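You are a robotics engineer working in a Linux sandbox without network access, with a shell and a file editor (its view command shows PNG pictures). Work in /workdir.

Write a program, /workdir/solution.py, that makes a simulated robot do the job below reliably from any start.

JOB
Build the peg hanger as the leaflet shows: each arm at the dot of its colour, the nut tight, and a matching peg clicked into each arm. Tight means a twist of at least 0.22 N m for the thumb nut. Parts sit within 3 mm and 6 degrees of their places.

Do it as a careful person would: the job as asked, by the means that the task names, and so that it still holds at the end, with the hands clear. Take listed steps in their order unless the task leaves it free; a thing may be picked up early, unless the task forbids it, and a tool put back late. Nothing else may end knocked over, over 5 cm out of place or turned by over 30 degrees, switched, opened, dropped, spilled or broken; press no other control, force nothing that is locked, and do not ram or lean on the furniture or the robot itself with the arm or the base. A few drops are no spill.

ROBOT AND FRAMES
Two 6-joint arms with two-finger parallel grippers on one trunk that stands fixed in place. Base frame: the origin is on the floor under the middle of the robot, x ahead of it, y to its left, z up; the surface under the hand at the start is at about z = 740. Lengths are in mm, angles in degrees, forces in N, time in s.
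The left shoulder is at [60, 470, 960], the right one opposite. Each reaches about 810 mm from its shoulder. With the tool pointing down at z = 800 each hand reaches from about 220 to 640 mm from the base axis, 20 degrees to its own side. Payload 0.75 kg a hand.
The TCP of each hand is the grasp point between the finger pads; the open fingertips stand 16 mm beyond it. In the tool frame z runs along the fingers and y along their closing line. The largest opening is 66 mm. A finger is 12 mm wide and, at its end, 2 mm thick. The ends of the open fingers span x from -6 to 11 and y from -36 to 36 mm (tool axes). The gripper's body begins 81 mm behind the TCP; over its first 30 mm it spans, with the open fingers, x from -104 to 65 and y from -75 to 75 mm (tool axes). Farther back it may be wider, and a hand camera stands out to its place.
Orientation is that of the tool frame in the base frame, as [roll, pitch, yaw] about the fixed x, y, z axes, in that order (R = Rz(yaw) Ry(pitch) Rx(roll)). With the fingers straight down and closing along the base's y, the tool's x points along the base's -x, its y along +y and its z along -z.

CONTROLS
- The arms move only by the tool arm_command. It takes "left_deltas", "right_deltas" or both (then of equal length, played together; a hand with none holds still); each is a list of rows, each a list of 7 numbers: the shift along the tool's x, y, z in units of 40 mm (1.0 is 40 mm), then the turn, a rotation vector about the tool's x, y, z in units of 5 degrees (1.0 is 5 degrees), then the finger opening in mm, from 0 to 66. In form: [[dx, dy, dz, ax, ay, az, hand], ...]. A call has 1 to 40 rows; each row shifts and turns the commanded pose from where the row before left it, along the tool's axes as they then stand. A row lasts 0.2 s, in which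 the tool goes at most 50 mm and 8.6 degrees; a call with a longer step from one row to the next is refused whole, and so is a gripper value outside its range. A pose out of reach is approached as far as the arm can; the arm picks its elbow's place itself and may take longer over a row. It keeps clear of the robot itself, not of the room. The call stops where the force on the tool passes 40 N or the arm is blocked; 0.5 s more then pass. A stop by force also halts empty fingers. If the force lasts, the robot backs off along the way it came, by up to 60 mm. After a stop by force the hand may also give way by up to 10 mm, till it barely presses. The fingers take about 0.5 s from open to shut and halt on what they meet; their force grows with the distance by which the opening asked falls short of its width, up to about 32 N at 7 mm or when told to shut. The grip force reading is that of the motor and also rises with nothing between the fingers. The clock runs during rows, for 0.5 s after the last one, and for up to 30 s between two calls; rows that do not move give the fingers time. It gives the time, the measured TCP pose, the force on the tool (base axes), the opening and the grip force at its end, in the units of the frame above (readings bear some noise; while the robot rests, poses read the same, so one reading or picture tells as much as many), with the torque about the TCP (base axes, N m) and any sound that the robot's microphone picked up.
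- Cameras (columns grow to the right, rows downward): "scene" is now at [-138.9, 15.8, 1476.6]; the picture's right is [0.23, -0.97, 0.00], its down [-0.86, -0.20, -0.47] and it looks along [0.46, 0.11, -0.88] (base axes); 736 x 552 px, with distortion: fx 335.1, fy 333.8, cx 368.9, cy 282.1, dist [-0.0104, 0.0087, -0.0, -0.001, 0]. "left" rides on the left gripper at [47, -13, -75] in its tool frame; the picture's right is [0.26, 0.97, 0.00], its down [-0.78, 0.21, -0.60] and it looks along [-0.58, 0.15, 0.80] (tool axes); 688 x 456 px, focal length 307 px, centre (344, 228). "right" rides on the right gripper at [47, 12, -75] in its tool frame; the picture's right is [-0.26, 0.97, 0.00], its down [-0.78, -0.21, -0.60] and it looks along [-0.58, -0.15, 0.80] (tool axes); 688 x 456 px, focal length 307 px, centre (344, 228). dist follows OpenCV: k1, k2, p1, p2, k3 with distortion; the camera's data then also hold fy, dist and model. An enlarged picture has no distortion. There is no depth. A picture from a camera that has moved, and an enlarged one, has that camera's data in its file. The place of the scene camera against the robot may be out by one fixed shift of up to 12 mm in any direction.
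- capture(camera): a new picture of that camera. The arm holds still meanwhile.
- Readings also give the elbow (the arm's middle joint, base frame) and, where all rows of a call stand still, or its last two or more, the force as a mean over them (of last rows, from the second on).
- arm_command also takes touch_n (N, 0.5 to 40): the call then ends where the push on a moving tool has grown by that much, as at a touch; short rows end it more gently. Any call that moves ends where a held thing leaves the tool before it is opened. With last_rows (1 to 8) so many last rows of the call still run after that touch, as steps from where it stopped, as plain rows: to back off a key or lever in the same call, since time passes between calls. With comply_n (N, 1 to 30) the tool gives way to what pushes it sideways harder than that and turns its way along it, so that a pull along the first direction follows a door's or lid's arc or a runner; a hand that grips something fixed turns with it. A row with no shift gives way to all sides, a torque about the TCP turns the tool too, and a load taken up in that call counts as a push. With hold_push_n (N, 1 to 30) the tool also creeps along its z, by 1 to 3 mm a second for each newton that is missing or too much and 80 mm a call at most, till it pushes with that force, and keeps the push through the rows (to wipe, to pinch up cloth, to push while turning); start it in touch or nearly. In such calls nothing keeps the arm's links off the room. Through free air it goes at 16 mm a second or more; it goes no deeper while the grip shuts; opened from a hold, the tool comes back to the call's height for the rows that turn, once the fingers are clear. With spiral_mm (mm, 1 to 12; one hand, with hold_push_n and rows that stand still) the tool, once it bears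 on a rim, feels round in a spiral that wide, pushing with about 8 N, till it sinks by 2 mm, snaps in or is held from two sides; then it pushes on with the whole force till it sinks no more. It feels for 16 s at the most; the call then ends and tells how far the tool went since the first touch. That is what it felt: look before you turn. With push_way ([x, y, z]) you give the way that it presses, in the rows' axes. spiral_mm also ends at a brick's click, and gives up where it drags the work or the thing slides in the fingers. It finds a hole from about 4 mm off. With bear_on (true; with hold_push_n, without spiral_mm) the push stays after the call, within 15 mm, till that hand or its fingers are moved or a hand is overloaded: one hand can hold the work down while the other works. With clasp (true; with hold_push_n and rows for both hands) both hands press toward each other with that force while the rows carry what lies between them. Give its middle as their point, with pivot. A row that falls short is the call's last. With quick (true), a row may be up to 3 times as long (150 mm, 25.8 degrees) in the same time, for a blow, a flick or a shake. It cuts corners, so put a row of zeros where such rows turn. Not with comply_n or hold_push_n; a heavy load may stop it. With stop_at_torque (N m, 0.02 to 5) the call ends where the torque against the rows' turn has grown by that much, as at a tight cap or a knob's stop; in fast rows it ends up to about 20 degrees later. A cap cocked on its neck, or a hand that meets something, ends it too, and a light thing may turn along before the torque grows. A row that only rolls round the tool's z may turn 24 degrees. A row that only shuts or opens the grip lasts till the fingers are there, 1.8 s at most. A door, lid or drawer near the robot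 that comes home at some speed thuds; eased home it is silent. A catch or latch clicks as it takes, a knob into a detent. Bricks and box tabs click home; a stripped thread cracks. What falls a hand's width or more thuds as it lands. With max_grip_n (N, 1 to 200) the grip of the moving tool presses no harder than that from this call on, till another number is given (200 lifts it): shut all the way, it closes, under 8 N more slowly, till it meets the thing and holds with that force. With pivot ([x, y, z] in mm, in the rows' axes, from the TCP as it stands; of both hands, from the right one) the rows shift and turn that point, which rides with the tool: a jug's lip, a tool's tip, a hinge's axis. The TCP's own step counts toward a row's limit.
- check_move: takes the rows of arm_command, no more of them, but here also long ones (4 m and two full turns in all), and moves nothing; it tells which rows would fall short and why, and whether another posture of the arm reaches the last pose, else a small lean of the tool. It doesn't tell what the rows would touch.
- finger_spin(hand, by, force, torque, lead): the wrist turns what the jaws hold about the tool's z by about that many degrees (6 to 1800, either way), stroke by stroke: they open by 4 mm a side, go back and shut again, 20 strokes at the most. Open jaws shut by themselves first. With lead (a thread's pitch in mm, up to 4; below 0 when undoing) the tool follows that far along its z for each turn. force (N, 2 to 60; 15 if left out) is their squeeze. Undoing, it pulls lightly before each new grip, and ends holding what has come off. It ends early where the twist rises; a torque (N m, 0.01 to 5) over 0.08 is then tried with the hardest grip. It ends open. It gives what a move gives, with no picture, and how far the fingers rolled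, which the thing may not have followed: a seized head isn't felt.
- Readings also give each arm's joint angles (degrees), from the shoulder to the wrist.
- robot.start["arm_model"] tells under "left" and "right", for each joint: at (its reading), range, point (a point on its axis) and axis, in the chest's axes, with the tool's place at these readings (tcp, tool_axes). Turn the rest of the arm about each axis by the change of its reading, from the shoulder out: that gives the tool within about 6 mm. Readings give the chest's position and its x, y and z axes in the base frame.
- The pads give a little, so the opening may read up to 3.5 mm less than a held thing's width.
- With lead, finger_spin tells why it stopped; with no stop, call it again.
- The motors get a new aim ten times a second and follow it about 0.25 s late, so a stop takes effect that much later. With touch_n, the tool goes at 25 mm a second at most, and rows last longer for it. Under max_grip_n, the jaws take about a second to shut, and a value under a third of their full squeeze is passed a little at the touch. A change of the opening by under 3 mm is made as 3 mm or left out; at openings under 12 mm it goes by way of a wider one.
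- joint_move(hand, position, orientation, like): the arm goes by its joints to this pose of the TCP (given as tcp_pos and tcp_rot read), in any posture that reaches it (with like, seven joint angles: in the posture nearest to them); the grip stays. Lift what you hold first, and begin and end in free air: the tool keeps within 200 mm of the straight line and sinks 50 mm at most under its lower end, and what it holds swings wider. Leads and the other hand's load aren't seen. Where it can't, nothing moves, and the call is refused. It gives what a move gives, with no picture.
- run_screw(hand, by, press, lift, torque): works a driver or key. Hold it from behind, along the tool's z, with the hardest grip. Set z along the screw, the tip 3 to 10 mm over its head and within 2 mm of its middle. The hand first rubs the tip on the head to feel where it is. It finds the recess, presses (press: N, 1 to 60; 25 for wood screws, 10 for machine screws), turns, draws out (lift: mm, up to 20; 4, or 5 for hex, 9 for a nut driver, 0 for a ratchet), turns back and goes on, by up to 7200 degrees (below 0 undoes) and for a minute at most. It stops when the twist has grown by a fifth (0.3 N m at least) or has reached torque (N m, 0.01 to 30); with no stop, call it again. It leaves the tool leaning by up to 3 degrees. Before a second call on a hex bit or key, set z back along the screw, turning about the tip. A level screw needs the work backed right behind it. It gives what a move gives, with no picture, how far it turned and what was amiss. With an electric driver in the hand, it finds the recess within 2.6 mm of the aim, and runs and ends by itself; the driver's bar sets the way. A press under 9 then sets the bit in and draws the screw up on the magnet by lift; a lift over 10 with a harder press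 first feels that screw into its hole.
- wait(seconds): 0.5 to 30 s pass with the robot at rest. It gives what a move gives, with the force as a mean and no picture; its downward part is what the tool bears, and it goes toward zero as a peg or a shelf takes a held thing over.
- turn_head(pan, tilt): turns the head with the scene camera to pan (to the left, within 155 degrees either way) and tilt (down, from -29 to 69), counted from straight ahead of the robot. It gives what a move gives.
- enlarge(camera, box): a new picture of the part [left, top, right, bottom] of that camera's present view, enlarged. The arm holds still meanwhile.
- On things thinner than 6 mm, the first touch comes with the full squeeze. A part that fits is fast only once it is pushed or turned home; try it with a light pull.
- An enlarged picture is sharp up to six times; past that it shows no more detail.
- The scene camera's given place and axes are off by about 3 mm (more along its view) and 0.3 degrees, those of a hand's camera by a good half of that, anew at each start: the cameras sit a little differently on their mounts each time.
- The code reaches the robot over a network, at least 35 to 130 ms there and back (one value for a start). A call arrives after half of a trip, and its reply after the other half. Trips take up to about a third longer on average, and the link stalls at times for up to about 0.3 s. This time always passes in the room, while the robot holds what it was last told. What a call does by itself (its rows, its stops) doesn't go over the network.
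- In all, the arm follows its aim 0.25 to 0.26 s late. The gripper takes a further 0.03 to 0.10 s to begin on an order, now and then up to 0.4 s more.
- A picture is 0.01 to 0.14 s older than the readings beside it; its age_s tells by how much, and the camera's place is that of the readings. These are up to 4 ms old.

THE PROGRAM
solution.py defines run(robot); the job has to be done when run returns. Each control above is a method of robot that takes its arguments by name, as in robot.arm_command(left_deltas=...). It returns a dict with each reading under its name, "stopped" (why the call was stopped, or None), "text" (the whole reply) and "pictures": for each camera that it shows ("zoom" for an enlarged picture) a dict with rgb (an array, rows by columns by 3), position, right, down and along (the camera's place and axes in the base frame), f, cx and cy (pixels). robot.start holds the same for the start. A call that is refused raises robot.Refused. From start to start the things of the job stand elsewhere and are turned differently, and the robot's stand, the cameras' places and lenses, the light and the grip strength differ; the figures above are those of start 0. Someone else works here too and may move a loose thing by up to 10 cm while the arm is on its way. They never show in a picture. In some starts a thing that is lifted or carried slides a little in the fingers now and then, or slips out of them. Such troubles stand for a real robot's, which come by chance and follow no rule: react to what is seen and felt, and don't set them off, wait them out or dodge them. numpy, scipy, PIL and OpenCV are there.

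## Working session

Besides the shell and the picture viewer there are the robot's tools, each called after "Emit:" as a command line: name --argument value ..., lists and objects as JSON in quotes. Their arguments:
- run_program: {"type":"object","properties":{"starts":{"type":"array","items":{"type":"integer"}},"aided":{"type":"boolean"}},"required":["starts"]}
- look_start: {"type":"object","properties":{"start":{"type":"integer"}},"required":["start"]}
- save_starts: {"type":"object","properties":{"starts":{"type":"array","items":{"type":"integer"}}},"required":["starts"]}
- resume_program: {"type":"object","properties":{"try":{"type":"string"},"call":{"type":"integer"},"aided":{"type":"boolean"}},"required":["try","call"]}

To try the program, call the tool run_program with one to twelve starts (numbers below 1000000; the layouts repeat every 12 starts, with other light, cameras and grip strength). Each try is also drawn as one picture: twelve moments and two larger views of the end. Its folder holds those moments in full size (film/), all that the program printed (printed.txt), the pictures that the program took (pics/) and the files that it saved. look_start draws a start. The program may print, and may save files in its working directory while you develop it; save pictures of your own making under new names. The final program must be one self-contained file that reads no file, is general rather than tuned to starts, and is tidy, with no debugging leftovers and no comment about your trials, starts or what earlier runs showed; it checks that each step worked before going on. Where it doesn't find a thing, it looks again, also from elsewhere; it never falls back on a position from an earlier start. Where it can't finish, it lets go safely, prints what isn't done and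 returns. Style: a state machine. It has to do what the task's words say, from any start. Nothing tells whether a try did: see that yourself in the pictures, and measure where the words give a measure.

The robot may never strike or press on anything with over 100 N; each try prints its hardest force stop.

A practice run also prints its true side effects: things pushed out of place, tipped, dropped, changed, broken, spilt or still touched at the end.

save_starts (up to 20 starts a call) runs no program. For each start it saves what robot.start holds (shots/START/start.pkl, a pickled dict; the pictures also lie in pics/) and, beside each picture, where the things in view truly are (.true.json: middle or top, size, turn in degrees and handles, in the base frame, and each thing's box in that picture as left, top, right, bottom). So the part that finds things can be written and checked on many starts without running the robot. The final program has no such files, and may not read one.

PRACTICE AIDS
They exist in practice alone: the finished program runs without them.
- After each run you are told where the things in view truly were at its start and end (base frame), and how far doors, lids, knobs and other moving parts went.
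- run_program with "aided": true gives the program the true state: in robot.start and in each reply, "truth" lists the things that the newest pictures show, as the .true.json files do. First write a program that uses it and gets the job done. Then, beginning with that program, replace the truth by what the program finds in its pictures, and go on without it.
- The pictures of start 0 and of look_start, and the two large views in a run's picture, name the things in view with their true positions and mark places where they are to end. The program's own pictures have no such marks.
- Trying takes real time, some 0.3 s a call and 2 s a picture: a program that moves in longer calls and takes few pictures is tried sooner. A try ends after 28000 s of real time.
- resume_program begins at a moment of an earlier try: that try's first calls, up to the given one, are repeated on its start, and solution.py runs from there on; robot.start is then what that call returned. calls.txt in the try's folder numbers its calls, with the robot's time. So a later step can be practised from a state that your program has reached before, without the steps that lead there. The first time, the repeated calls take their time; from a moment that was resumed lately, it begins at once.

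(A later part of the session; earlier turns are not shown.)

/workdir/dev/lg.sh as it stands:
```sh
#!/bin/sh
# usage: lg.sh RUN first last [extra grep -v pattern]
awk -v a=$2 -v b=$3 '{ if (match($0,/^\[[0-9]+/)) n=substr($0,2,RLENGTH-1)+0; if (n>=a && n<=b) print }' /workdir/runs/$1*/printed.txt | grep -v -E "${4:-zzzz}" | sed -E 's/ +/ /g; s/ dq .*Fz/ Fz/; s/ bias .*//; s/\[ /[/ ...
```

Emit:
run_program --starts '[3,4,5,6]'

```text
start 3: the program ran to its end; ended at 287 s after 238 calls; force stops 0; side effects: none; picture: runs/033_start3/film.png
truly, at the start (base frame, mm): hanger arm middle [583.0, 184.0, 749.0], turned -2.0 degrees; hanger arm middle [361.0, 14.0, 749.0], turned 28.0 degrees; hanger arm middle [269.0, 269.0, 749.0], turned -166.0 degrees; hanger arm middle [495.0, 293.0, 749.0], turned -5.0 degrees; hanger arm middle [459.0, 234.0, 749.0], turned 1.0 degrees; hanger arm middle [742.0, 320.0, 749.0], turned -141.0 degrees; hanger arm middle [522.0, 95.0, 749.0], turned -24.0 degrees; hanger arm middle [366.0, 127.0, 749.0], turned 8.0 degrees; clamping disc middle [371.0, -255.0, 744.0], turned 102.0 degrees; swivel peg middle [536.0, -281.0, 785.0], turned -89.0 degrees; swivel peg middle [593.0, -328.0, 785.0], turned -89.0 degrees; swivel peg middle [534.0, -185.0, 785.0], turned -89.0 degrees; swivel peg middle [591.0, -232.0, 785.0], turned -89.0 degrees; swivel peg middle [590.0, -184.0, 785.0], turned -89.0 degrees; swivel peg middle [535.0, -233.0, 785.0], turned -89.0 degrees; swivel peg middle [592.0, -280.0, 785.0], turned -89.0 degrees
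truly, at the end (base frame, mm): hanger arm middle [583.0, 184.0, 749.0], turned -2.0 degrees; hanger arm middle [361.0, 14.0, 749.0], turned 28.0 degrees; hanger arm middle [595.0, -51.0, 828.0], turned 0.0 degrees; hanger arm middle [495.0, 293.0, 749.0], turned -5.0 degrees; hanger arm middle [523.0, 25.0, 828.0], turned 88.0 degrees; hanger arm middle [742.0, 320.0, 749.0], turned -141.0 degrees; hanger arm middle [522.0, 95.0, 749.0], turned -24.0 degrees; hanger arm middle [366.0, 127.0, 749.0], turned 8.0 degrees; clamping disc middle [371.0, -255.0, 744.0], turned 102.0 degrees; swivel peg middle [570.0, -201.0, 767.0], turned -169.0 degrees; swivel peg middle [594.0, -329.0, 785.0], turned -89.0 degrees; swivel peg middle [636.0, -51.0, 863.0], turned -136.0 degrees; swivel peg middle [592.0, -233.0, 785.0], turned -93.0 degrees; swivel peg middle [524.0, 66.0, 863.0], turned -124.0 degrees; swivel peg middle [536.0, -234.0, 785.0], turned -89.0 degrees; swivel peg middle [635.0, -204.0, 748.0], turned 102.0 degrees
dQ [ 0.29  0.01 -0.51 -1.61  1.1   1.3 ] B [-0.07  0.16 -0.3  -0.02  0.09  0.05] [-7.  -7.1  7.9] 10.8  
[222 274s 930r]    press 11 [-2.45 -0.1   0.28 -0.23  0.11  0.16] dQ [ 0.02  0.04 -0.17 -0.2   0.28  0.2 ] B [-0.15  0.31 -0.51  0.07  0.04 -0.01] [-8.  -5.6 11.6] 10.8  
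[223 275s 939r]    press 15 [-2.63 -0.13  0.04 -0.4   0.19  0.43] dQ [-0.04  0.12 -0.29  0.21  0.41 -0.4 ] B [-0.21  0.4  -0.57  0.05 -0.23  0.13] [-6.1 -3.5 15.9] 10.8  
[224 276s 947r]    press 19 [-2.82 -0.22 -0.31 -0.2   0.65  0.26] dQ [-0.1   0.07 -0.12  0.49  0.22 -0.02] B [-0.21  0.46 -0.56 -0.19 -0.63  0.27] [-0.2  0.  19.2] 10.8  
[225 276s 956r]    press 23 [-2.89 -0.6  -1.21 -0.45  0.61 -0.02] dQ [ 0.12  0.04  0.01 -0.89 -0.02  0.94] B [-0.28  0.55 -0.54  0.03 -1.08 -0.09] [ 0.8  2.  23.6] 10.8  
[226 277s 963r]    press 26 [-3.23 -0.89 -5.18 -0.68  0.54  0.36] dQ [-0.03  0.31  0.1   0.4  -0.19 -0.82] B [-0.33  0.63 -0.48  0.18 -1.5  -0.17] [-1.4 -0.7 29.6] 10.8 snap 
[227 278s 967r]    press 5 [ 2.85  2.27  0.17  0.53 -0.26 -0.33] dQ [-0.05  0.03  0.67  1.01 -2.11 -0.79] B [-0.32  0.36 -0.09  0.18 -1.3  -0.32] [ 3.6  4.9 10.3] 10.8  
[228 278s 968r]    fit s red 128 0.79 29 [-0.23 -0.25 -0.01  0.   -0.   -0.36]
[229 278s 970r]    fit l red 128 0.89 86 [-1.41  0.06 -0.01 -0.04 -0.13 -0.3 ]
[230 278s 972r]    fit r red 128 1.0 85 [ 0.33 -0.15 -0.65 -0.   -0.12 -0.21]
[230 278s 972r]    fit s+l+r red 132 0.78 174 [ 0.03 -0.06  0.14 -0.21 -0.58  1.2 ]
[230 278s 972r]    located tip [ 0.21 -0.45 -0.33] turn [ -0.48  -1.08 -35.98]
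[231 280s 983r]    press 0 [ 2.64  0.16  1.52  0.46 -0.36 -0.27] dQ [-0.13 -0.    0.01  0.18 -0.61 -0.1 ] B [-0.26  0.29 -0.13  0.04 -0.91 -0.21] [-6.9 -6.1 -1.6] 10.8  
[231 280s 983r] == let_go
[232 282s 993r]    fingers 24.1 23.8 [ 0.31  0.5   0.54  0.17 -0.15  0.1 ]  0.09
[233 286s 1004r]    follow 19 [-0.66  0.58 -5.07 -0.53  0.4   0.26] bias [-0.34 -0.38 -0.29  0.39  0.49  0.25]
[234 287s 1007r] == check
[235 287s 1008r]    realigned [0.58 2.14]
[236 287s 1010r]    fit s red 128 0.86 123 [ 0.09 -0.06 -0.   -0.   -0.   -0.05]
[237 287s 1012r]    fit l red 128 0.94 102 [-0.5   0.17 -0.5   0.01 -0.1  -0.17]
[238 287s 1013r]    fit r red 128 0.98 77 [ 1.63 -0.53 -0.79  0.01 -0.09 -0.19]
[238 287s 1013r]    fit s+l+r red 132 0.87 251 [ 0.02 -0.13 -0.17 -0.26 -0.31  2.65]
[238 287s 1013r]    inspected True red peg gap -0.17 off 0.19 turn [ -0.35  -0.22 -32.1 ]
[238 287s 1013r] == choose
[238 287s 1013r] == finish
The peg hanger is built.
real time 1013

start 4: the program ran to its end; ended at 314 s after 250 calls; force stops 0; side effects: none; picture: runs/033_start4/film.png
truly, at the start (base frame, mm): hanger arm middle [589.0, 242.0, 749.0], turned 0.0 degrees; hanger arm middle [398.0, 206.0, 749.0], turned -156.0 degrees; hanger arm middle [474.0, 429.0, 749.0], turned -83.0 degrees; hanger arm middle [653.0, 320.0, 749.0], turned 21.0 degrees; hanger arm middle [460.0, 302.0, 749.0], turned -21.0 degrees; hanger arm middle [535.0, 398.0, 749.0], turned 73.0 degrees; hanger arm middle [631.0, 179.0, 749.0], turned -176.0 degrees; hanger arm middle [496.0, 207.0, 749.0], turned -65.0 degrees; clamping disc middle [326.0, -124.0, 744.0], turned 106.0 degrees; swivel peg middle [514.0, -318.0, 785.0], turned -123.0 degrees; swivel peg middle [535.0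, -388.0, 785.0], turned -123.0 degrees; swivel peg middle [565.0, -237.0, 785.0], turned -123.0 degrees; swivel peg middle [587.0, -308.0, 785.0], turned -123.0 degrees; swivel peg middle [613.0, -267.0, 785.0], turned -123.0 degrees; swivel peg middle [539.0, -277.0, 785.0], turned -123.0 degrees; swivel peg middle [561.0, -348.0, 785.0], turned -123.0 degrees
truly, at the end (base frame, mm): hanger arm middle [589.0, 241.0, 749.0], turned 0.0 degrees; hanger arm middle [398.0, 206.0, 749.0], turned -156.0 degrees; hanger arm middle [595.0, -2.0, 826.0], turned 0.0 degrees; hanger arm middle [653.0, 320.0, 749.0], turned 21.0 degrees; hanger arm middle [522.0, 74.0, 828.0], turned 88.0 degrees; hanger arm middle [535.0, 398.0, 749.0], turned 73.0 degrees; hanger arm middle [631.0, 179.0, 749.0], turned -176.0 degrees; hanger arm middle [496.0, 207.0, 749.0], turned -65.0 degrees; clamping disc middle [326.0, -124.0, 744.0], turned 106.0 degrees; swivel peg middle [624.0, -183.0, 748.0], turned -56.0 degrees; swivel peg middle [533.0, -389.0, 785.0], turned -122.0 degrees; swivel peg middle [659.0, -136.0, 748.0], turned -33.0 degrees; swivel peg middle [585.0, -308.0, 785.0], turned -122.0 degrees; swivel peg middle [523.0, 115.0, 863.0], turned 91.0 degrees; swivel peg middle [538.0, -278.0, 785.0], turned -122.0 degrees; swivel peg middle [594.0, -26.0, 823.0], turned -160.0 degrees
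rm [627 177 749] l0; green peg [ 656 -139  748] l91; green peg [590 -29 823] l91; red peg [ 621 -185  748] l91
[235 295s 921r]    follow 5 [-0.51 -0.48 -2.56  0.31  0.15 -0.11] bias [-0.13  0.    0.    0.    0.    0.  ]
[236 295s 922r]    loose red arm [586 240 749] l0; green arm [627 177 749] l0; green peg [ 656 -139  748] l91; green peg [590 -29 823] l91; red peg [ 621 -185  748] l91
[237 297s 931r]    follow 7 [-0.83  0.43 -3.97  0.59  0.17  0.04] bias [-0.3  -0.4  -0.39  0.14  0.22 -0.25]
[238 297s 932r]    loose red arm [586 240 749] l0; green arm [627 177 749] l0; green peg [ 656 -139  748] l91; green peg [590 -29 823] l91; red peg [ 621 -185  748] l91
[239 300s 942r]    follow 9 [-1.7   0.2  -3.52  0.42  0.46 -0.01] bias [-0.13 -0.   -0.36  0.51  0.3  -0.17]
[240 303s 950r]    follow 11 [ 1.06 -0.6  -2.69 -0.11  0.22  0.14] bias [-0.01 -0.46 -0.07  0.13  0.34  0.1 ]
[241 303s 950r]    loose red arm [586 240 749] l0; green arm [627 177 749] l0; green peg [ 656 -139  748] l91; green peg [590 -29 823] l91; red peg [ 621 -185  748] l91
[242 306s 957r]    follow 8 [-0.97 -2.04  0.75  0.07 -0.09 -0.23] bias [ 0.18  0.48 -0.66  0.    0.28  0.  ]
[243 306s 958r]    loose red arm [586 240 749] l0; green arm [627 177 749] l0; green peg [ 656 -139  748] l91; green peg [590 -29 823] l91; red peg [ 621 -185  748] l91
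[244 308s 965r]    follow 5 [-1.88 -0.25  0.3   0.12 -0.31 -0.  ] bias [-0.18  0.42 -1.    0.    0.56 -0.05]
[245 308s 966r]    loose red arm [586 240 749] l0; green arm [627 177 749] l0; green peg [ 656 -139  748] l91; green peg [590 -29 823] l91; red peg [ 621 -185  748] l91
[246 311s 974r]    follow 7 [-0.16  0.95 -4.02 -0.5   0.25  0.07] bias [-0.24 -0.68 -0.18  0.    0.33 -0.07]
[247 311s 975r]    loose red arm [586 240 749] l0; green arm [627 177 749] l0; green peg [ 656 -139  748] l91; green peg [590 -29 823] l91; red peg [ 621 -185  748] l91
[248 313s 979r]    follow 9 [-1.55 -3.37 -4.24 -0.4   0.65 -0.02] bias [ 0.54 -0.29 -0.18  0.68 -0.23  0.07]
[248 313s 980r] == survey
[249 313s 981r]    loose red arm [586 240 749] l0; green arm [627 177 749] l0; green peg [ 656 -139  748] l91; green peg [590 -29 823] l91; red peg [ 621 -185  748] l91
[250 313s 982r]    loose red arm [586 240 749] l0; green arm [627 177 749] l0; green peg [ 656 -139  748] l91; green peg [590 -29 823] l91; red peg [ 621 -185  748] l91
[250 313s 982r] == choose
No green peg is in sight and within reach.
[250 313s 983r] == finish
Not done: green peg (step 6)
real time 983

start 5: the program ran to its end; ended at 372 s after 301 calls; force stops 1, the hardest at 40 N; side effects: none; picture: runs/033_start5/film.png
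truly, at the start (base frame, mm): hanger arm middle [660.0, 255.0, 749.0], turned -21.0 degrees; hanger arm middle [471.0, 271.0, 749.0], turned -96.0 degrees; hanger arm middle [440.0, 451.0, 749.0], turned -15.0 degrees; hanger arm middle [635.0, 353.0, 749.0], turned -11.0 degrees; hanger arm middle [510.0, 361.0, 749.0], turned -4.0 degrees; hanger arm middle [618.0, 448.0, 749.0], turned 31.0 degrees; hanger arm middle [560.0, 258.0, 749.0], turned 121.0 degrees; hanger arm middle [304.0, 355.0, 749.0], turned -19.0 degrees; clamping disc middle [300.0, -142.0, 744.0], turned 105.0 degrees; swivel peg middle [524.0, -203.0, 785.0], turned -101.0 degrees; swivel peg middle [569.0, -261.0, 785.0], turned -101.0 degrees; swivel peg middle [543.0, -108.0, 785.0], turned -101.0 degrees; swivel peg middle [588.0, -167.0, 785.0], turned -101.0 degrees; swivel peg middle [598.0, -120.0, 785.0], turned -101.0 degrees; swivel peg middle [533.0, -155.0, 785.0], turned -101.0 degrees; swivel peg middle [579.0, -214.0, 785.0], turned -101.0 degrees
truly, at the end (base frame, mm): hanger arm middle [660.0, 255.0, 749.0], turned -21.0 degrees; hanger arm middle [471.0, 271.0, 749.0], turned -96.0 degrees; hanger arm middle [385.0, 55.0, 747.0], turned -52.0 degrees; hanger arm middle [635.0, 353.0, 749.0], turned -11.0 degrees; hanger arm middle [521.0, 174.0, 828.0], turned 89.0 degrees; hanger arm middle [618.0, 448.0, 749.0], turned 31.0 degrees; hanger arm middle [595.0, 97.0, 828.0], turned -1.0 degrees; hanger arm middle [304.0, 355.0, 749.0], turned -19.0 degrees; clamping disc middle [300.0, -142.0, 744.0], turned 105.0 degrees; swivel peg middle [486.0, 57.0, 823.0], turned -134.0 degrees; swivel peg middle [569.0, -261.0, 785.0], turned -101.0 degrees; swivel peg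 middle [501.0, -135.0, 748.0], turned 99.0 degrees; swivel peg middle [588.0, -167.0, 785.0], turned -101.0 degrees; swivel peg middle [522.0, 215.0, 863.0], turned -91.0 degrees; swivel peg middle [533.0, -156.0, 785.0], turned -101.0 degrees; swivel peg middle [636.0, 96.0, 863.0], turned 29.0 degrees
] way [-1  1 -1 -1  1 -1] bias [ 0.01  0.    0.29  0.38  0.1  -0.32] Fz 1.5 
[285 360s 1294r]    nudge! [ 0.26  0.13  2.92 -0.28 -0.08 -0.15] dq [-0.05  0.48 -0.02  0.41 -0.1  -0.79] way [ 1  1 -1  1 -1 -1] bias [ 0.01  0.    0.29  0.38  0.1  -0.32] Fz 5.5 
[286 361s 1303r]    press 3 [ 0.92  0.12  6.35 -0.19 -0.33 -0.14] dQ [ 0.03  0.03  0.    0.   -0.21 -0.21] B [ 0.05 -0.06  0.34  0.28  0.07 -0.07] [ 3.9 -0.8  6.5] 10.9  
[286 361s 1303r] == click
[287 362s 1312r]    press 7 [-0.15  0.   -1.04  0.01 -0.13  0.16] dQ [ 0.06  0.04  0.02 -0.13 -0.18  0.29] B [0.04 0.03 0.19 0.2  0.2  0.02] [-2.1  0.9  9.3] 10.9  
[288 363s 1318r]    press 11 [-0.39  0.11 -2.44  0.11 -0.03  0.13] dQ [ 0.02  0.15 -0.03 -0.09 -0.03  0.02] B [0.02 0.11 0.06 0.2  0.32 0.02] [-5.6  0.3 13.3] 10.9  
[289 364s 1327r]    press 15 [-0.53  0.26 -6.57  0.29  0.06  0.15] dQ [ 0.04  0.41  0.02  0.   -0.27 -0.24] B [-0.02  0.22 -0.05  0.31  0.45 -0.11] [-1.4 -0.5 17.1] 10.9 snap 
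[290 365s 1333r]    press 5 [ 0.23 -0.13 -0.04  0.14 -0.07 -0.02] dQ [-0.03  0.04  0.03  0.19  0.01 -0.28] B [-0.05  0.23 -0.01  0.38  0.49 -0.16] [2.  1.  9.8] 10.9  
[291 365s 1335r]    fit s red 128 0.97 124 [-0.03 -0.34 -0.01 -0.    0.   -0.15]
[292 365s 1337r]    fit l red 128 0.87 39 [-1.22  0.27 -1.53  0.15  0.01 -0.32]
[293 365s 1339r]    fit r red 128 0.97 72 [ 1.27 -0.03 -0.13  0.01 -0.04 -0.08]
[293 365s 1339r]    fit s+l+r red 132 0.81 192 [-0.27  0.01  0.26  0.11  0.93 -0.76]
[293 365s 1339r]    located tip [-0.13 -0.01  0.01] turn [ 0.05  0.78 -0.61]
[294 366s 1346r]    press 0 [ 0.1  -0.17 -0.18 -0.12  0.02  0.09] dQ [-0.02  0.04  0.05  0.18 -0.03 -0.1 ] B [-0.04  0.22 -0.04  0.3   0.5  -0.13] [ 0.9  0.5 -0.3] 10.9  
[294 366s 1346r] == let_go
[295 368s 1351r]    fingers 24.1 23.7 [ 0.   -0.    0.09 -0.   -0.   -0.  ]  0.05
[296 370s 1357r]    follow 12 [ 1.78 -0.71 -3.77  0.04  0.41 -0.29] bias [-0.25 -0.87  0.22  0.    0.16  0.28]
[297 371s 1359r] == check
[298 371s 1361r]    realigned [0.36 0.41]
[299 371s 1364r]    fit s red 128 0.97 126 [ 0.07  0.05 -0.   -0.    0.   -0.13]
[300 371s 1366r]    fit l red 128 0.96 116 [-0.32 -0.48 -0.63  0.   -0.01  0.02]
[301 371s 1367r]    fit r red 128 0.97 72 [ 1.33 -0.26 -0.79  0.01 -0.06 -0.13]
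[301 371s 1367r]    fit s+l+r red 132 0.88 229 [ 0.13 -0.13 -0.15 -0.06  0.56 -1.29]
[301 371s 1367r]    inspected True red peg gap -0.15 off 0.15 turn [-0.06  0.56 -1.74]
[301 371s 1367r] == choose
[301 371s 1367r] == finish
The peg hanger is built.
real time 1367

start 6: the program ran to its end; ended at 252 s after 223 calls; force stops 0; side effects: none; picture: runs/033_start6/film.png
truly, at the start (base frame, mm): hanger arm middle [623.0, 200.0, 749.0], turned -2.0 degrees; hanger arm middle [337.0, 63.0, 749.0], turned 91.0 degrees; hanger arm middle [323.0, 292.0, 749.0], turned -16.0 degrees; hanger arm middle [586.0, 246.0, 749.0], turned 0.0 degrees; hanger arm middle [443.0, 270.0, 749.0], turned 22.0 degrees; hanger arm middle [498.0, 368.0, 749.0], turned -149.0 degrees; hanger arm middle [469.0, 100.0, 749.0], turned 139.0 degrees; hanger arm middle [416.0, 202.0, 749.0], turned -14.0 degrees; clamping disc middle [738.0, -294.0, 744.0], turned -58.0 degrees; swivel peg middle [508.0, -340.0, 785.0], turned -99.0 degrees; swivel peg middle [556.0, -395.0, 785.0], turned -99.0 degrees; swivel peg middle [522.0, -245.0, 785.0], turned -99.0 degrees; swivel peg middle [570.0, -301.0, 785.0], turned -99.0 degrees; swivel peg middle [578.0, -253.0, 785.0], turned -99.0 degrees; swivel peg middle [515.0, -292.0, 785.0], turned -99.0 degrees; swivel peg middle [563.0, -348.0, 785.0], turned -99.0 degrees
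truly, at the end (base frame, mm): hanger arm middle [623.0, 200.0, 749.0], turned -2.0 degrees; hanger arm middle [337.0, 63.0, 749.0], turned 91.0 degrees; hanger arm middle [323.0, 292.0, 749.0], turned -16.0 degrees; hanger arm middle [586.0, 246.0, 749.0], turned 0.0 degrees; hanger arm middle [522.0, -124.0, 828.0], turned -90.0 degrees; hanger arm middle [498.0, 368.0, 749.0], turned -149.0 degrees; hanger arm middle [595.0, -48.0, 828.0], turned 1.0 degrees; hanger arm middle [416.0, 202.0, 749.0], turned -14.0 degrees; clamping disc middle [738.0, -294.0, 744.0], turned -58.0 degrees; swivel peg middle [556.0, -308.0, 773.0], turned -6.0 degrees; swivel peg middle [556.0, -396.0, 785.0], turned -99.0 degrees; swivel peg middle [636.0, -48.0, 863.0], turned -48.0 degrees; swivel peg middle [581.0, -295.0, 786.0], turned -111.0 degrees; swivel peg middle [522.0, -165.0, 863.0], turned -89.0 degrees; swivel peg middle [516.0, -292.0, 785.0], turned -91.0 degrees; swivel peg middle [555.0, -277.0, 767.0], turned 109.0 degrees
1  -1.02 -0.2 ] way [ 1 -1  1  1 -1 -1] bias [ 0.04  0.2  -0.54  0.03  0.32  0.13] Fz 2.5 
[207 241s 767r]    press 3 [-1.04 -0.91  6.29 -0.2  -0.14  0.22] dQ [ 0.01  1.27 -2.43 -0.56  3.29  0.57] B [ 0.    0.33 -0.76  0.13  0.4   0.21] [-12.1  -6.    2.3] 10.8  
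[207 241s 767r] == click
[208 242s 770r]    press 7 [ 0.16  0.04 -1.12 -0.15  0.19 -0.25] dQ [-0.08  0.29 -0.29  0.14  0.22  0.21] B [-0.01  0.24 -0.58  0.22  0.25 -0.02] [-4.  -2.3  8.1] 10.8  
[209 243s 773r]    press 11 [ 0.3  -0.21 -2.79 -0.12  0.03  0.13] dQ [-0.03  0.06  0.24  0.09 -0.3  -0.58] B [-0.02  0.18 -0.46  0.28  0.14 -0.02] [ 6.6  2.9 15. ] 10.8  
[210 244s 776r]    press 15 [-0.07 -0.03 -4.51  0.05  0.03 -0.1 ] dQ [-0.02 -0.04  0.45  0.23 -0.51 -0.03] B [-0.01  0.2  -0.49  0.26  0.16 -0.05] [ 7.3  3.3 15.7] 10.8  
[211 245s 780r]    press 19 [-0.38 -0.6  -7.97 -0.11  0.22  0.02] dQ [-0.02  0.34  0.04 -0.02 -0.09 -0.18] B [ 0.01  0.16 -0.4   0.28 -0.   -0.08] [-3.7 -1.6 16.6] 10.8 snap 
[212 246s 787r]    press 5 [ 0.86  0.76  0.54  0.19 -0.07 -0.18] dQ [-0.02 -0.17  0.27  0.22 -0.5  -0.08] B [ 0.02  0.12 -0.36  0.21  0.08 -0.11] [3.7 2.6 9.5] 10.8  
[213 246s 788r]    fit s red 128 0.96 129 [ 0.24  2.7  -0.01  0.01 -0.01 -1.97]
[214 246s 790r]    fit l red 128 0.89 73 [ 1.25  0.28 -0.62  0.04 -0.05  0.15]
[215 246s 791r]    fit r red 128 0.9 64 [ 0.07  0.09 -0.23  0.03  0.09  0.12]
[215 246s 791r]    fit s+l+r red 132 0.7 152 [ 0.74  0.05  0.64 -0.11 -0.6   0.3 ]
[215 246s 791r]    located tip [-0.27 -0.17 -0.5 ] turn [  -1.22    0.27 -177.66]
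[216 247s 797r]    press 0 [ 0.27  0.33  0.19  0.1  -0.06 -0.05] dQ [-0.01 -0.02  0.02  0.08 -0.09 -0.02] B [ 0.03  0.12 -0.37  0.17  0.14 -0.1 ] [5.7 2.2 2.5] 10.8  
[216 247s 797r] == let_go
[217 248s 800r]    fingers 24.1 23.8 [ 0.65  0.13 -0.19  0.03 -0.16 -0.06]  0.07
[218 251s 804r]    follow 11 [ 0.66 -0.01 -3.8  -0.56  0.48  0.39] bias [-0.28 -0.6   0.25  0.67  0.18 -0.06]
[219 252s 807r] == check
[220 252s 808r]    realigned [0.16 0.58]
[221 252s 810r]    fit s red 128 0.97 128 [ 0.24  0.19 -0.    0.01 -0.   -0.02]
[222 252s 811r]    fit l red 128 0.88 72 [ 1.    0.6  -0.6   0.   -0.03  0.08]
[223 252s 812r]    fit r red 128 0.95 99 [-1.14  0.2  -0.8   0.04 -0.01  0.14]
[223 252s 812r]    fit s+l+r red 132 0.91 261 [-0.07 -0.01 -0.34  0.1  -0.01  0.35]
[223 252s 812r]    inspected True red peg gap -0.34 off 0.06 turn [  -0.01   -0.16 -178.05]
[223 252s 812r] == choose
[223 252s 812r] == finish
The peg hanger is built.
real time 812
```

```bash
cd /workdir; for d in runs/033*; do echo "## $d"; grep -E "== (take|search|finish)|inspected|Setback|DROP|heard|Not done|built|Traceback|No .* is in sight|Could not" $d/printed.txt | sed -E 's/ +/ /g; s/\[ /[/g; s/ turn .*//' | cut -c1-200; done
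```

```text
## runs/033_start3
[31 45s 151r] == take green arm 0 L(53,7 az149 t0 b122) L(53,7 az-120 t0 b102) R(38,7 az59 t40 b48) R(38,7 az0 t40 b36)
[41 60s 197r] DROP at [271.04 265.87 792.87] 6 25
[42 60s 201r] heard 
Setback: dropped on purpose
[48 67s 214r] == take green arm 0 L(53,7 az-172 t29^ b103) L(53,7 az59 t30^ b89) R(38,7 az59 t40 b48) R(38,7 az0 t40 b36)
Setback: the green arm is not where it was
[54 78s 234r] == take green arm 0 L(38,7 az-112 t0 b126) L(38,7 az-120 t0 b101) R(38,7 az59 t40 b48) R(38,7 az0 t40 b36)
[69 103s 283r] == take green arm 0 R(38,7 az59 t40 b48) R(38,7 az0 t40 b36)
[96 131s 350r] inspected True green arm gap -0.19 off 0.39
[96 131s 350r] == take red arm 90 L(53,7 az-179 t29^ b42) L(53,7 az-90 t30^ b38)
[125 163s 418r] inspected True red arm gap -0.03 off 0.49
[125 163s 418r] == take green peg -1 R(0,50 az92 t69 b50) R(0,50 az0 t69 b41)
[132 173s 439r] DROP at [589.19 -268.54 913.09] 9 31
[133 174s 444r] heard thud
Setback: dropped on purpose
[139 179s 463r] == take green peg -1 R(0,50 az92 t45 b68) R(0,50 az36 t45 b40)
[179 213s 621r] inspected True green peg gap -0.37 off 0.34
[179 213s 621r] == take red peg 90 R(0,32 az92 t45 b73) R(0,32 az52 t45 b43)
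[187 224s 655r] DROP at [554.55 -219.81 868.21] 9 18
[188 225s 658r] heard 
Setback: dropped on purpose
[194 231s 678r] == take red peg 90 R(0,20 az92 t45 b46) R(0,20 az52 t45 b44)
[238 287s 1013r] inspected True red peg gap -0.17 off 0.19
[238 287s 1013r] == finish
The peg hanger is built.
## runs/033_start4
[31 45s 138r] == take green arm 0 L(3,12 az-83 t58 b88) L(3,12 az0 t58 b44)
[38 58s 190r] DROP at [620.43 253.78 867.7 ] 19 29
[39 59s 195r] heard 
Setback: dropped on purpose
[45 66s 210r] == take green arm 0 L(53,7 az-35 t0 b64) L(53,7 az-80 t0 b57) R(3,12 az100 t54 b100) R(3,12 az0 t54 b43)
[60 88s 254r] == take green arm 0 R(3,12 az100 t54 b100) R(3,12 az0 t54 b43)
[85 116s 321r] inspected True green arm gap 0.04 off 0.38
[85 116s 321r] == take red arm 89 L(53,7 az158 t30^ b52) L(53,7 az-90 t30^ b52)
[112 145s 386r] inspected True red arm gap -0.05 off 0.15
[112 145s 386r] == take green peg -2 R(0,41 az-33 t54 b73) R(0,41 az35 t54 b40)
[119 158s 410r] DROP at [583.07 -143.5 882.15] 11 19
[120 160s 414r] heard thud
Setback: dropped on purpose
[126 168s 427r] == take green peg -2 R(0,50 az57 t54 b95) R(0,50 az35 t54 b39)
[165 201s 572r] inspected False green peg gap 0.0 off 0.0
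Setback: the green peg is not home
[167 201s 578r] == take red peg 88 R(0,41 az-33 t75 b98) R(0,41 az35 t75 b50)
[175 218s 627r] DROP at [562.85 -137.84 948.61] 12 21
[176 219s 632r] heard thud, thud
Setback: dropped on purpose
[182 228s 655r] == take red peg 88 R(0,41 az-33 t29 b57) R(0,41 az59 t29 b64) L(0,20 az-120 t76 b65) L(0,20 az-1 t75 b88)
[230 286s 894r] inspected True red peg gap -0.28 off 0.31
No green peg is in sight and within reach.
[230 286s 894r] == search
No green peg is in sight and within reach.
[250 313s 983r] == finish
Not done: green peg (step 6)
## runs/033_start5
[31 46s 152r] == take green arm 0 L(53,7 az-93 t0 b98) L(53,7 az-100 t0 b55) L(53,7 az-100 t40 b88) L(53,7 az0 t40 b47)
[38 58s 197r] DROP at [417.05 101.51 864.57] 14 20
[39 59s 201r] heard 
Setback: dropped on purpose
[45 65s 216r] == take green arm 0 L(3,12 az-80 t89 b107) L(3,12 az0 t61 b74)
Setback: the left hand was stopped in row 1 (left hand): the force on the tool passed its limit at 40 N (the readings are from after the stop); the commanded pose is now the measured one
[58 82s 247r] == take green arm 0 L(53,7 az-58 t29 b78) L(53,7 az39 t29 b98) L(38,7 az-140 t29 b97) L(38,7 az0 t29 b40)
[72 104s 291r] == take green arm 0 L(38,7 az-140 t29 b97) L(38,7 az0 t29 b40)
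[107 156s 418r] inspected True green arm gap -0.15 off 0.29
[107 156s 419r] == take red arm 89 L(53,7 az-101 t0 b75) L(53,7 az88 t0 b45)
[150 196s 547r] inspected True red arm gap 0.05 off 0.67
[150 196s 547r] == take green peg -1 R(0,50 az78 t45 b68) R(0,50 az59 t45 b81) L(0,20 az-120 t54 b56) L(0,20 az-1 t54 b46)
[171 225s 670r] DROP at [447.82 40.54 971.01] 6 20
[172 226s 674r] heard thud, thud, thud
Setback: dropped on purpose
[178 232s 695r] == take green peg -1 R(0,41 az-12 t38 b74) R(0,41 az59 t38 b73) L(0,20 az-120 t69 b62) L(0,20 az-61 t69 b58)
[226 281s 890r] inspected True green peg gap -0.16 off 0.12
[226 281s 890r] == take red peg 89 R(0,20 az-12 t69 b92) R(0,20 az120 t69 b63) L(0,41 az-59 t38 b73) L(0,41 az0 t38 b88)
[245 317s 1033r] DROP at [438.87 68.59 950.56] 3 10
[246 318s 1041r] heard thud
Setback: dropped on purpose
[252 324s 1083r] == take red peg 89 R(0,50 az78 t45 b51) R(0,50 az59 t45 b81) L(0,20 az-120 t54 b56) L(0,20 az-90 t54 b75)
[301 371s 1367r] inspected True red peg gap -0.15 off 0.15
[301 371s 1367r] == finish
The peg hanger is built.
## runs/033_start6
[31 46s 139r] == take green arm 0 L(53,7 az-40 t19 b75) L(53,7 az-80 t19 b64) R(38,7 az100 t40 b102) R(38,7 az0 t40 b40)
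[38 58s 171r] DROP at [364.73 -29. 887.36] 13 18
[39 59s 174r] heard thud
Setback: dropped on purpose
[45 65s 187r] == take green arm 0 R(53,7 az39 t49 b101) R(53,7 az0 t49 b45)
[71 95s 259r] inspected True green arm gap -0.13 off 0.12
[71 95s 259r] == take red arm -90 L(53,7 az91 t0 b88) L(53,7 az-80 t0 b56) R(53,7 az99 t19 b77) R(53,7 az89 t20 b55)
[86 119s 307r] == take red arm -90 R(53,7 az99 t19 b77) R(53,7 az89 t20 b55)
[116 150s 382r] inspected True red arm gap 0.01 off 0.32
[116 150s 382r] == take green peg 2 R(0,50 az82 t69 b73) R(0,50 az2 t69 b46)
[124 161s 402r] DROP at [543.88 -330.51 901.72] 10 31
[125 162s 405r] heard thud
Setback: dropped on purpose
[131 167s 417r] == take green peg 2 R(0,20 az-8 t45 b98) R(0,20 az39 t45 b43)
[166 199s 583r] inspected True green peg gap -0.57 off 0.17
[166 199s 583r] == take red peg -89 R(0,20 az-8 t9 b88) R(0,20 az1 t9 b56)
[176 213s 637r] DROP at [516. -308.83 872.81] 8 14
[177 214s 642r] heard 
Setback: dropped on purpose
[183 220s 666r] == take red peg -89 R(0,32 az82 t20 b59) R(0,32 az91 t20 b58)
[223 252s 812r] inspected True red peg gap -0.34 off 0.06
[223 252s 812r] == finish
The peg hanger is built.
```

```bash
cd /workdir; sh dev/lg.sh 033_start4 126 168 "loose"; echo; grep -h "loose" runs/033_start*/printed.txt | sed -E 's/ +/ /g; s/\[ /[/g' | awk '!seen[substr($0,index($0,"loose"))]++' | cut -c1-330
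```

```text
[126 168s 426r] == choose
[126 168s 427r] == take green peg -2 R(0,50 az57 t54 b95) R(0,50 az35 t54 b39)
[127 171s 430r] follow 7 [-6.46 -1.24 -4.37 -0.42 0.76 -0.09]
[128 171s 431r] fit r green 132 0.67 45 [-1.35 -0.78 0.12 -1.36 -0.03 -3.95]
[129 172s 434r] follow 4 [-1.3 -1.12 -0.39 -0.45 0.01 -0.05]
[130 173s 435r] nudge [-2.31 1.38 -1.19 -0.1 0.6 -0.19] Fz 3.6 
[131 174s 438r] nudge [1.27 -1.97 -0.11 -0.15 -0.15 0.06] Fz 3.9 
[132 175s 440r] nudge [0.45 0.58 -0.31 -0.05 -0.13 0.46] Fz 3.9 
[133 176s 443r] fingers 0 10.8 [0.06 0.37 0.1 0.15 0.18 -0.15] -0.15
[133 176s 443r] == insert
[134 181s 462r] follow 20 [-0.56 -1.55 -0.34 0.03 0.04 0.09]
[135 181s 464r] fit s green 128 0.85 120 [-5.11 -0.09 0.28 0. 0.02 -0.05]
[136 181s 465r] fit l green 128 0.68 95 [2.39 -1.9 0.22 0.01 0.07 -0. ]
[137 181s 466r] fit r green 128 0.0 0 [0. 0. 0. 0. 0. 0.]
[137 181s 466r] fit s+l green 132 0.76 82 [0.1 3.18 3.38 1.46 -0.21 -2.65]
[137 181s 466r] located tip [2.61 1.42 28.07] turn [1.52 0.31 34.99]
[138 182s 472r] follow 2 [-2.39 -0.69 -6.7 -0.42 0.51 0.06]
[139 183s 475r] nudge [-1.32 -1.55 -2.3 -0.12 0.32 -0.21] Fz -3.2 
[140 183s 477r] fit s green 128 0.85 102 [-0.2 0.09 0.01 -0. -0. -0.06]
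[141 183s 478r] fit l green 128 0.71 97 [2.63 -2.04 -0.33 0.02 0.09 0.01]
[142 183s 479r] fit r green 128 0.0 0 [0. 0. 0. 0. 0. 0.]
[142 183s 479r] fit s+l green 132 0.9 89 [0.46 -0.33 -3.41 -0.29 -1. -1.6 ]
[142 183s 479r] located tip [-0.35 -1.53 8.29] turn [0.01 -0.72 35.75]
[143 184s 483r] nudge [1.65 0.03 0.85 0.44 -1.47 -0.62] Fz -2.5 
[144 185s 486r] nudge [0.19 1.34 3. 0.87 -1.22 -0.03] Fz -2.5 
[145 185s 488r] nudge [0.16 1.25 3.3 0.87 -1.22 0.03] Fz -3.0 
[146 186s 492r] nudge! [0.96 -1.54 1.27 1.32 -1.49 -0.07] Fz -1.3 
[147 187s 497r] press 3 [0.48 -1.96 4.69 0. 0.07 0.27] dQ [-0.09 1.29 -3.57 0.94 4.32 -1.18] B [-0.05 0.31 -0.65 0.22 0.08 -0.05] [-12.8 -11.5 3.9] 10.8 
[147 187s 497r] == click
[148 188s 504r] press 7 [0.08 0.16 0. -0.02 0.13 -0.03] dQ [0.01 0.09 -0.21 -0.04 0.17 0.08] B [-0.05 0.24 -0.49 0.19 -0.07 -0.06] [-0.5 -0.6 9.6] 10.8 
[149 189s 508r] press 11 [-0.34 -0.41 -0.33 -0.15 0.27 -0.07] dQ [-0. -0.03 0.01 -0.1 0.21 0.09] B [-0.04 0.2 -0.33 0.21 -0.34 -0.11] [1.4 -0.5 13.9] 10.8 
[150 190s 513r] press 15 [-0.43 -0.33 -0.43 -0.09 0.33 -0.09] dQ [-0.01 0.01 0. 0.1 -0. -0.02] B [-0.03 0.16 -0.16 0.18 -0.62 -0.16] [0.8 0.8 16.4] 10.8 
[151 191s 517r] press 19 [-0.3 -0.61 -0.57 -0.34 0.19 0.3 ] dQ [-0.05 0.03 -0.06 0.43 0.08 -0.88] B [0. 0.11 0.04 -0.06 -0.95 0.24] [9.7 6.9 23.5] 10.8 
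[152 192s 524r] press 23 [-1.77 -1.55 -2.41 -0.53 0.61 0.21] dQ [0.01 -0.02 0.16 -0.04 0.32 0.18] B [0.03 0.13 0.22 -0.29 -1.5 0.54] [8.5 6.5 26.3] 11.0 
[153 193s 531r] press 26 [-3.24 -2.74 -8.39 -0.77 0.7 0.13] dQ [0.07 0.04 0.98 -0.47 -0.8 0.42] B [0.03 0.34 0.1 -0.29 -1.5 0.64] [7.8 8.1 29.6] 10.8 
[154 194s 538r] press 5 [2.51 2.61 0.11 0.68 -0.51 -0.37] dQ [0.03 -0.34 1.71 -0.3 -3.22 0.81] B [-0.02 0.14 0.25 0.04 -1.04 0.11] [4.8 4.3 11.5] 10.8 
[155 194s 540r] fit s green 128 0.81 90 [-0.34 1.17 -0.01 -0.02 -0. -0.2 ]
[156 194s 541r] fit l green 128 0.24 33 [1.76 0.45 2.18 -0.01 0.12 0.12]
[157 194s 543r] fit r green 128 0.57 10 [2.72 -0.2 -3.28 0.02 0.04 -0. ]
[157 194s 543r] fit s+l green 132 0.8 54 [5.05 0.07 0.72 0.01 -1.62 -1.01]
[157 194s 543r] located tip [4.33 0.33 -2.8 ] turn [1.07 -2.25 36.71]
[158 195s 547r] press 0 [0.37 0.89 0.24 0.58 -0.37 -0. ] dQ [-0.02 -0.21 0.76 0.39 -1.2 -0.2 ] B [-0.01 0.24 -0.13 -0.15 -0.42 0.21] [4.8 3.1 0.1] 10.8 
[158 195s 547r] == let_go
[159 197s 553r] fingers 24.1 23.8 [0.12 -0.32 -0.09 -0.13 -0.03 -0. ] -0.01
[160 200s 562r] follow 16 [-1.72 -1.25 -5.04 -0.59 0.59 0.01]
[161 201s 566r] == check
[162 201s 567r] realigned [3.1 0.31]
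[163 201s 569r] fit s green 128 0.76 102 [0.32 0.05 -0.02 -0. -0. 0. ]
[164 201s 571r] fit l green 128 0.52 65 [2.23 -1.91 -0.17 0.01 0.06 -0.07]
[165 201s 572r] fit r green 128 0.6 78 [1.84 0.73 -0.64 0. -0.03 0.08]
[165 201s 572r] fit s+l+r green 132 0.0 0 [0. 0. 0. 0. 0. 0.]
[165 201s 572r] fit s+l+r green 132 0.0 0 [0. 0. 0. 0. 0. 0.]
[165 201s 572r] fit s+l+r green 132 0.0 0 [0. 0. 0. 0. 0. 0.]
[165 201s 572r] fit s+l+r green 132 0.0 0 [0. 0. 0. 0. 0. 0.]
[165 201s 572r] inspected False green peg gap 0.0 off 0.0 turn [0. 0. 34.65]
Setback: the green peg is not home
[165 201s 572r] == recover
[165 201s 572r] == survey
[167 201s 578r] == choose
[167 201s 578r] == take red peg 88 R(0,41 az-33 t75 b98) R(0,41 az35 t75 b50)
[168 210s 597r] follow 28 [-0.29 -0.22 0.59 0.37 0.53 -0.24]

[30 45s 147r] loose green arm [271 269 749] l0; red arm [461 234 749] l0; green arm [523 95 749] l0; red arm [585 184 749] l0
[31 45s 151r] loose green arm [271 269 749] l0; red arm [461 234 749] l0; green arm [523 95 749] l0; red arm [585 184 749] l0; green peg [536 -185 786] l0; red peg [538 -281 786] l0; green peg [594 -280 786] l0; red peg [592 -184 786] l0
[47 67s 212r] loose red arm [461 234 749] l0; green arm [523 95 749] l0; red arm [585 184 749] l0; green peg [536 -185 786] l0; red peg [538 -281 786] l0; green peg [594 -280 786] l0; red peg [592 -184 786] l0; green arm [274 267 749] l0
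[53 78s 231r] loose red arm [461 234 749] l0; green arm [523 95 749] l0; red arm [585 184 749] l0; green peg [536 -185 786] l0; red peg [538 -281 786] l0; green peg [594 -280 786] l0; red peg [592 -184 786] l0; green arm [276 323 749] l0
[138 179s 460r] loose green arm [523 95 749] l0; red arm [585 184 749] l0; green peg [536 -185 786] l0; red peg [538 -281 786] l0; red peg [592 -184 786] l0
[139 179s 463r] loose green arm [523 95 749] l0; red arm [585 184 749] l0; green peg [536 -185 786] l0; red peg [538 -281 786] l0; red peg [592 -184 786] l0; green peg [635 -204 749] l87
[193 231s 676r] loose green arm [523 95 749] l0; red arm [585 184 749] l0; red peg [592 -184 786] l0; green peg [635 -204 749] l87
[30 45s 134r] loose red arm [457 300 749] l0; green arm [470 428 749] l0; red arm [586 240 749] l0; green arm [627 177 749] l0
[31 45s 138r] loose red arm [457 300 749] l0; green arm [470 428 749] l0; red arm [586 240 749] l0; green arm [627 177 749] l0; red peg [510 -320 786] l0; green peg [557 -351 786] l0; green peg [562 -239 786] l0; red peg [609 -269 786] l0
[44 66s 208r] loose red arm [457 300 749] l0; red arm [586 240 749] l0; green arm [627 177 749] l0; red peg [510 -320 786] l0; green peg [557 -351 786] l0; green peg [562 -239 786] l0; red peg [609 -269 786] l0; green arm [534 268 749] l0
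[125 168s 425r] loose red arm [586 240 749] l0; green arm [627 177 749] l0; red peg [510 -320 786] l0; green peg [557 -351 786] l0; red peg [609 -269 786] l0
[126 168s 426r] loose red arm [586 240 749] l0; green arm [627 177 749] l0; red peg [510 -320 786] l0; green peg [557 -351 786] l0; red peg [609 -269 786] l0; green peg [656 -139 748] l91
[166 201s 575r] loose red arm [586 240 749] l0; green arm [627 177 749] l0; red peg [510 -320 786] l0; red peg [609 -269 786] l0; green peg [656 -139 748] l91; green peg [590 -29 823] l91
[181 228s 652r] loose red arm [586 240 749] l0; green arm [627 177 749] l0; red peg [609 -269 786] l0; green peg [656 -139 748] l91; green peg [590 -29 823] l91
[182 228s 654r] loose red arm [586 240 749] l0; green arm [627 177 749] l0; red peg [609 -269 786] l0; green peg [656 -139 748] l91; green peg [590 -29 823] l91; red peg [621 -185 748] l91
[232 290s 904r] loose red arm [586 240 749] l0; green arm [627 177 749] l0; green peg [656 -139 748] l91; green peg [590 -29 823] l91; red peg [621 -185 748] l91
[30 46s 148r] loose green arm [447 448 749] l0; red arm [517 358 749] l0; green arm [566 255 749] l0; red arm [667 251 749] l0
[31 46s 152r] loose green arm [447 448 749] l0; red arm [517 358 749] l0; green arm [566 255 749] l0; red arm [667 251 749] l0; red peg [526 -207 786] l0; green peg [546 -113 786] l0; green peg [581 -219 786] l0; red peg [601 -124 786] l0
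[44 65s 213r] loose red arm [517 358 749] l0; green arm [566 255 749] l0; red arm [667 251 749] l0; red peg [526 -207 786] l0; green peg [546 -113 786] l0; green peg [581 -219 786] l0; red peg [601 -124 786] l0; green arm [425 98 824] l89
[57 82s 244r] loose red arm [517 358 749] l0; green arm [566 255 749] l0; red arm [667 251 749] l0; red peg [526 -207 786] l0; green peg [546 -113 786] l0; green peg [581 -219 786] l0; red peg [601 -124 786] l0; green arm [390 52 749] l0
[177 232s 692r] loose red arm [667 251 749] l0; red peg [526 -207 786] l0; green peg [581 -219 786] l0; red peg [601 -124 786] l0; green arm [390 52 749] l0
[178 232s 694r] loose red arm [667 251 749] l0; red peg [526 -207 786] l0; green peg [581 -219 786] l0; red peg [601 -124 786] l0; green arm [390 52 749] l0; green peg [504 -140 748] l91
[251 324s 1079r] loose red arm [667 251 749] l0; red peg [601 -124 786] l0; green arm [390 52 749] l0; green peg [504 -140 748] l91; red peg [492 53 823] l91
[30 46s 135r] loose green arm [322 291 749] l0; red arm [441 269 749] l0; green arm [468 99 749] l0; red arm [622 198 749] l0
[31 46s 138r] loose green arm [322 291 749] l0; red arm [441 269 749] l0; green arm [468 99 749] l0; red arm [622 198 749] l0; red peg [506 -340 786] l0; green peg [520 -246 786] l0; green peg [561 -349 786] l0; red peg [575 -254 786] l0
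[44 65s 186r] loose green arm [322 291 749] l0; red arm [441 269 749] l0; red arm [622 198 749] l0; red peg [506 -340 786] l0; green peg [520 -246 786] l0; green peg [561 -349 786] l0; red peg [575 -254 786] l0
[45 65s 187r] loose green arm [322 291 749] l0; red arm [441 269 749] l0; red arm [622 198 749] l0; red peg [506 -340 786] l0; green peg [520 -246 786] l0; green peg [561 -349 786] l0; red peg [575 -254 786] l0; green arm [361 -36 749] l0
[130 167s 416r] loose green arm [322 291 749] l0; red arm [622 198 749] l0; red peg [506 -340 786] l0; green peg [520 -246 786] l0; red peg [575 -254 786] l0
[182 220s 664r] loose green arm [322 291 749] l0; red arm [622 198 749] l0; red peg [575 -254 786] l0
```

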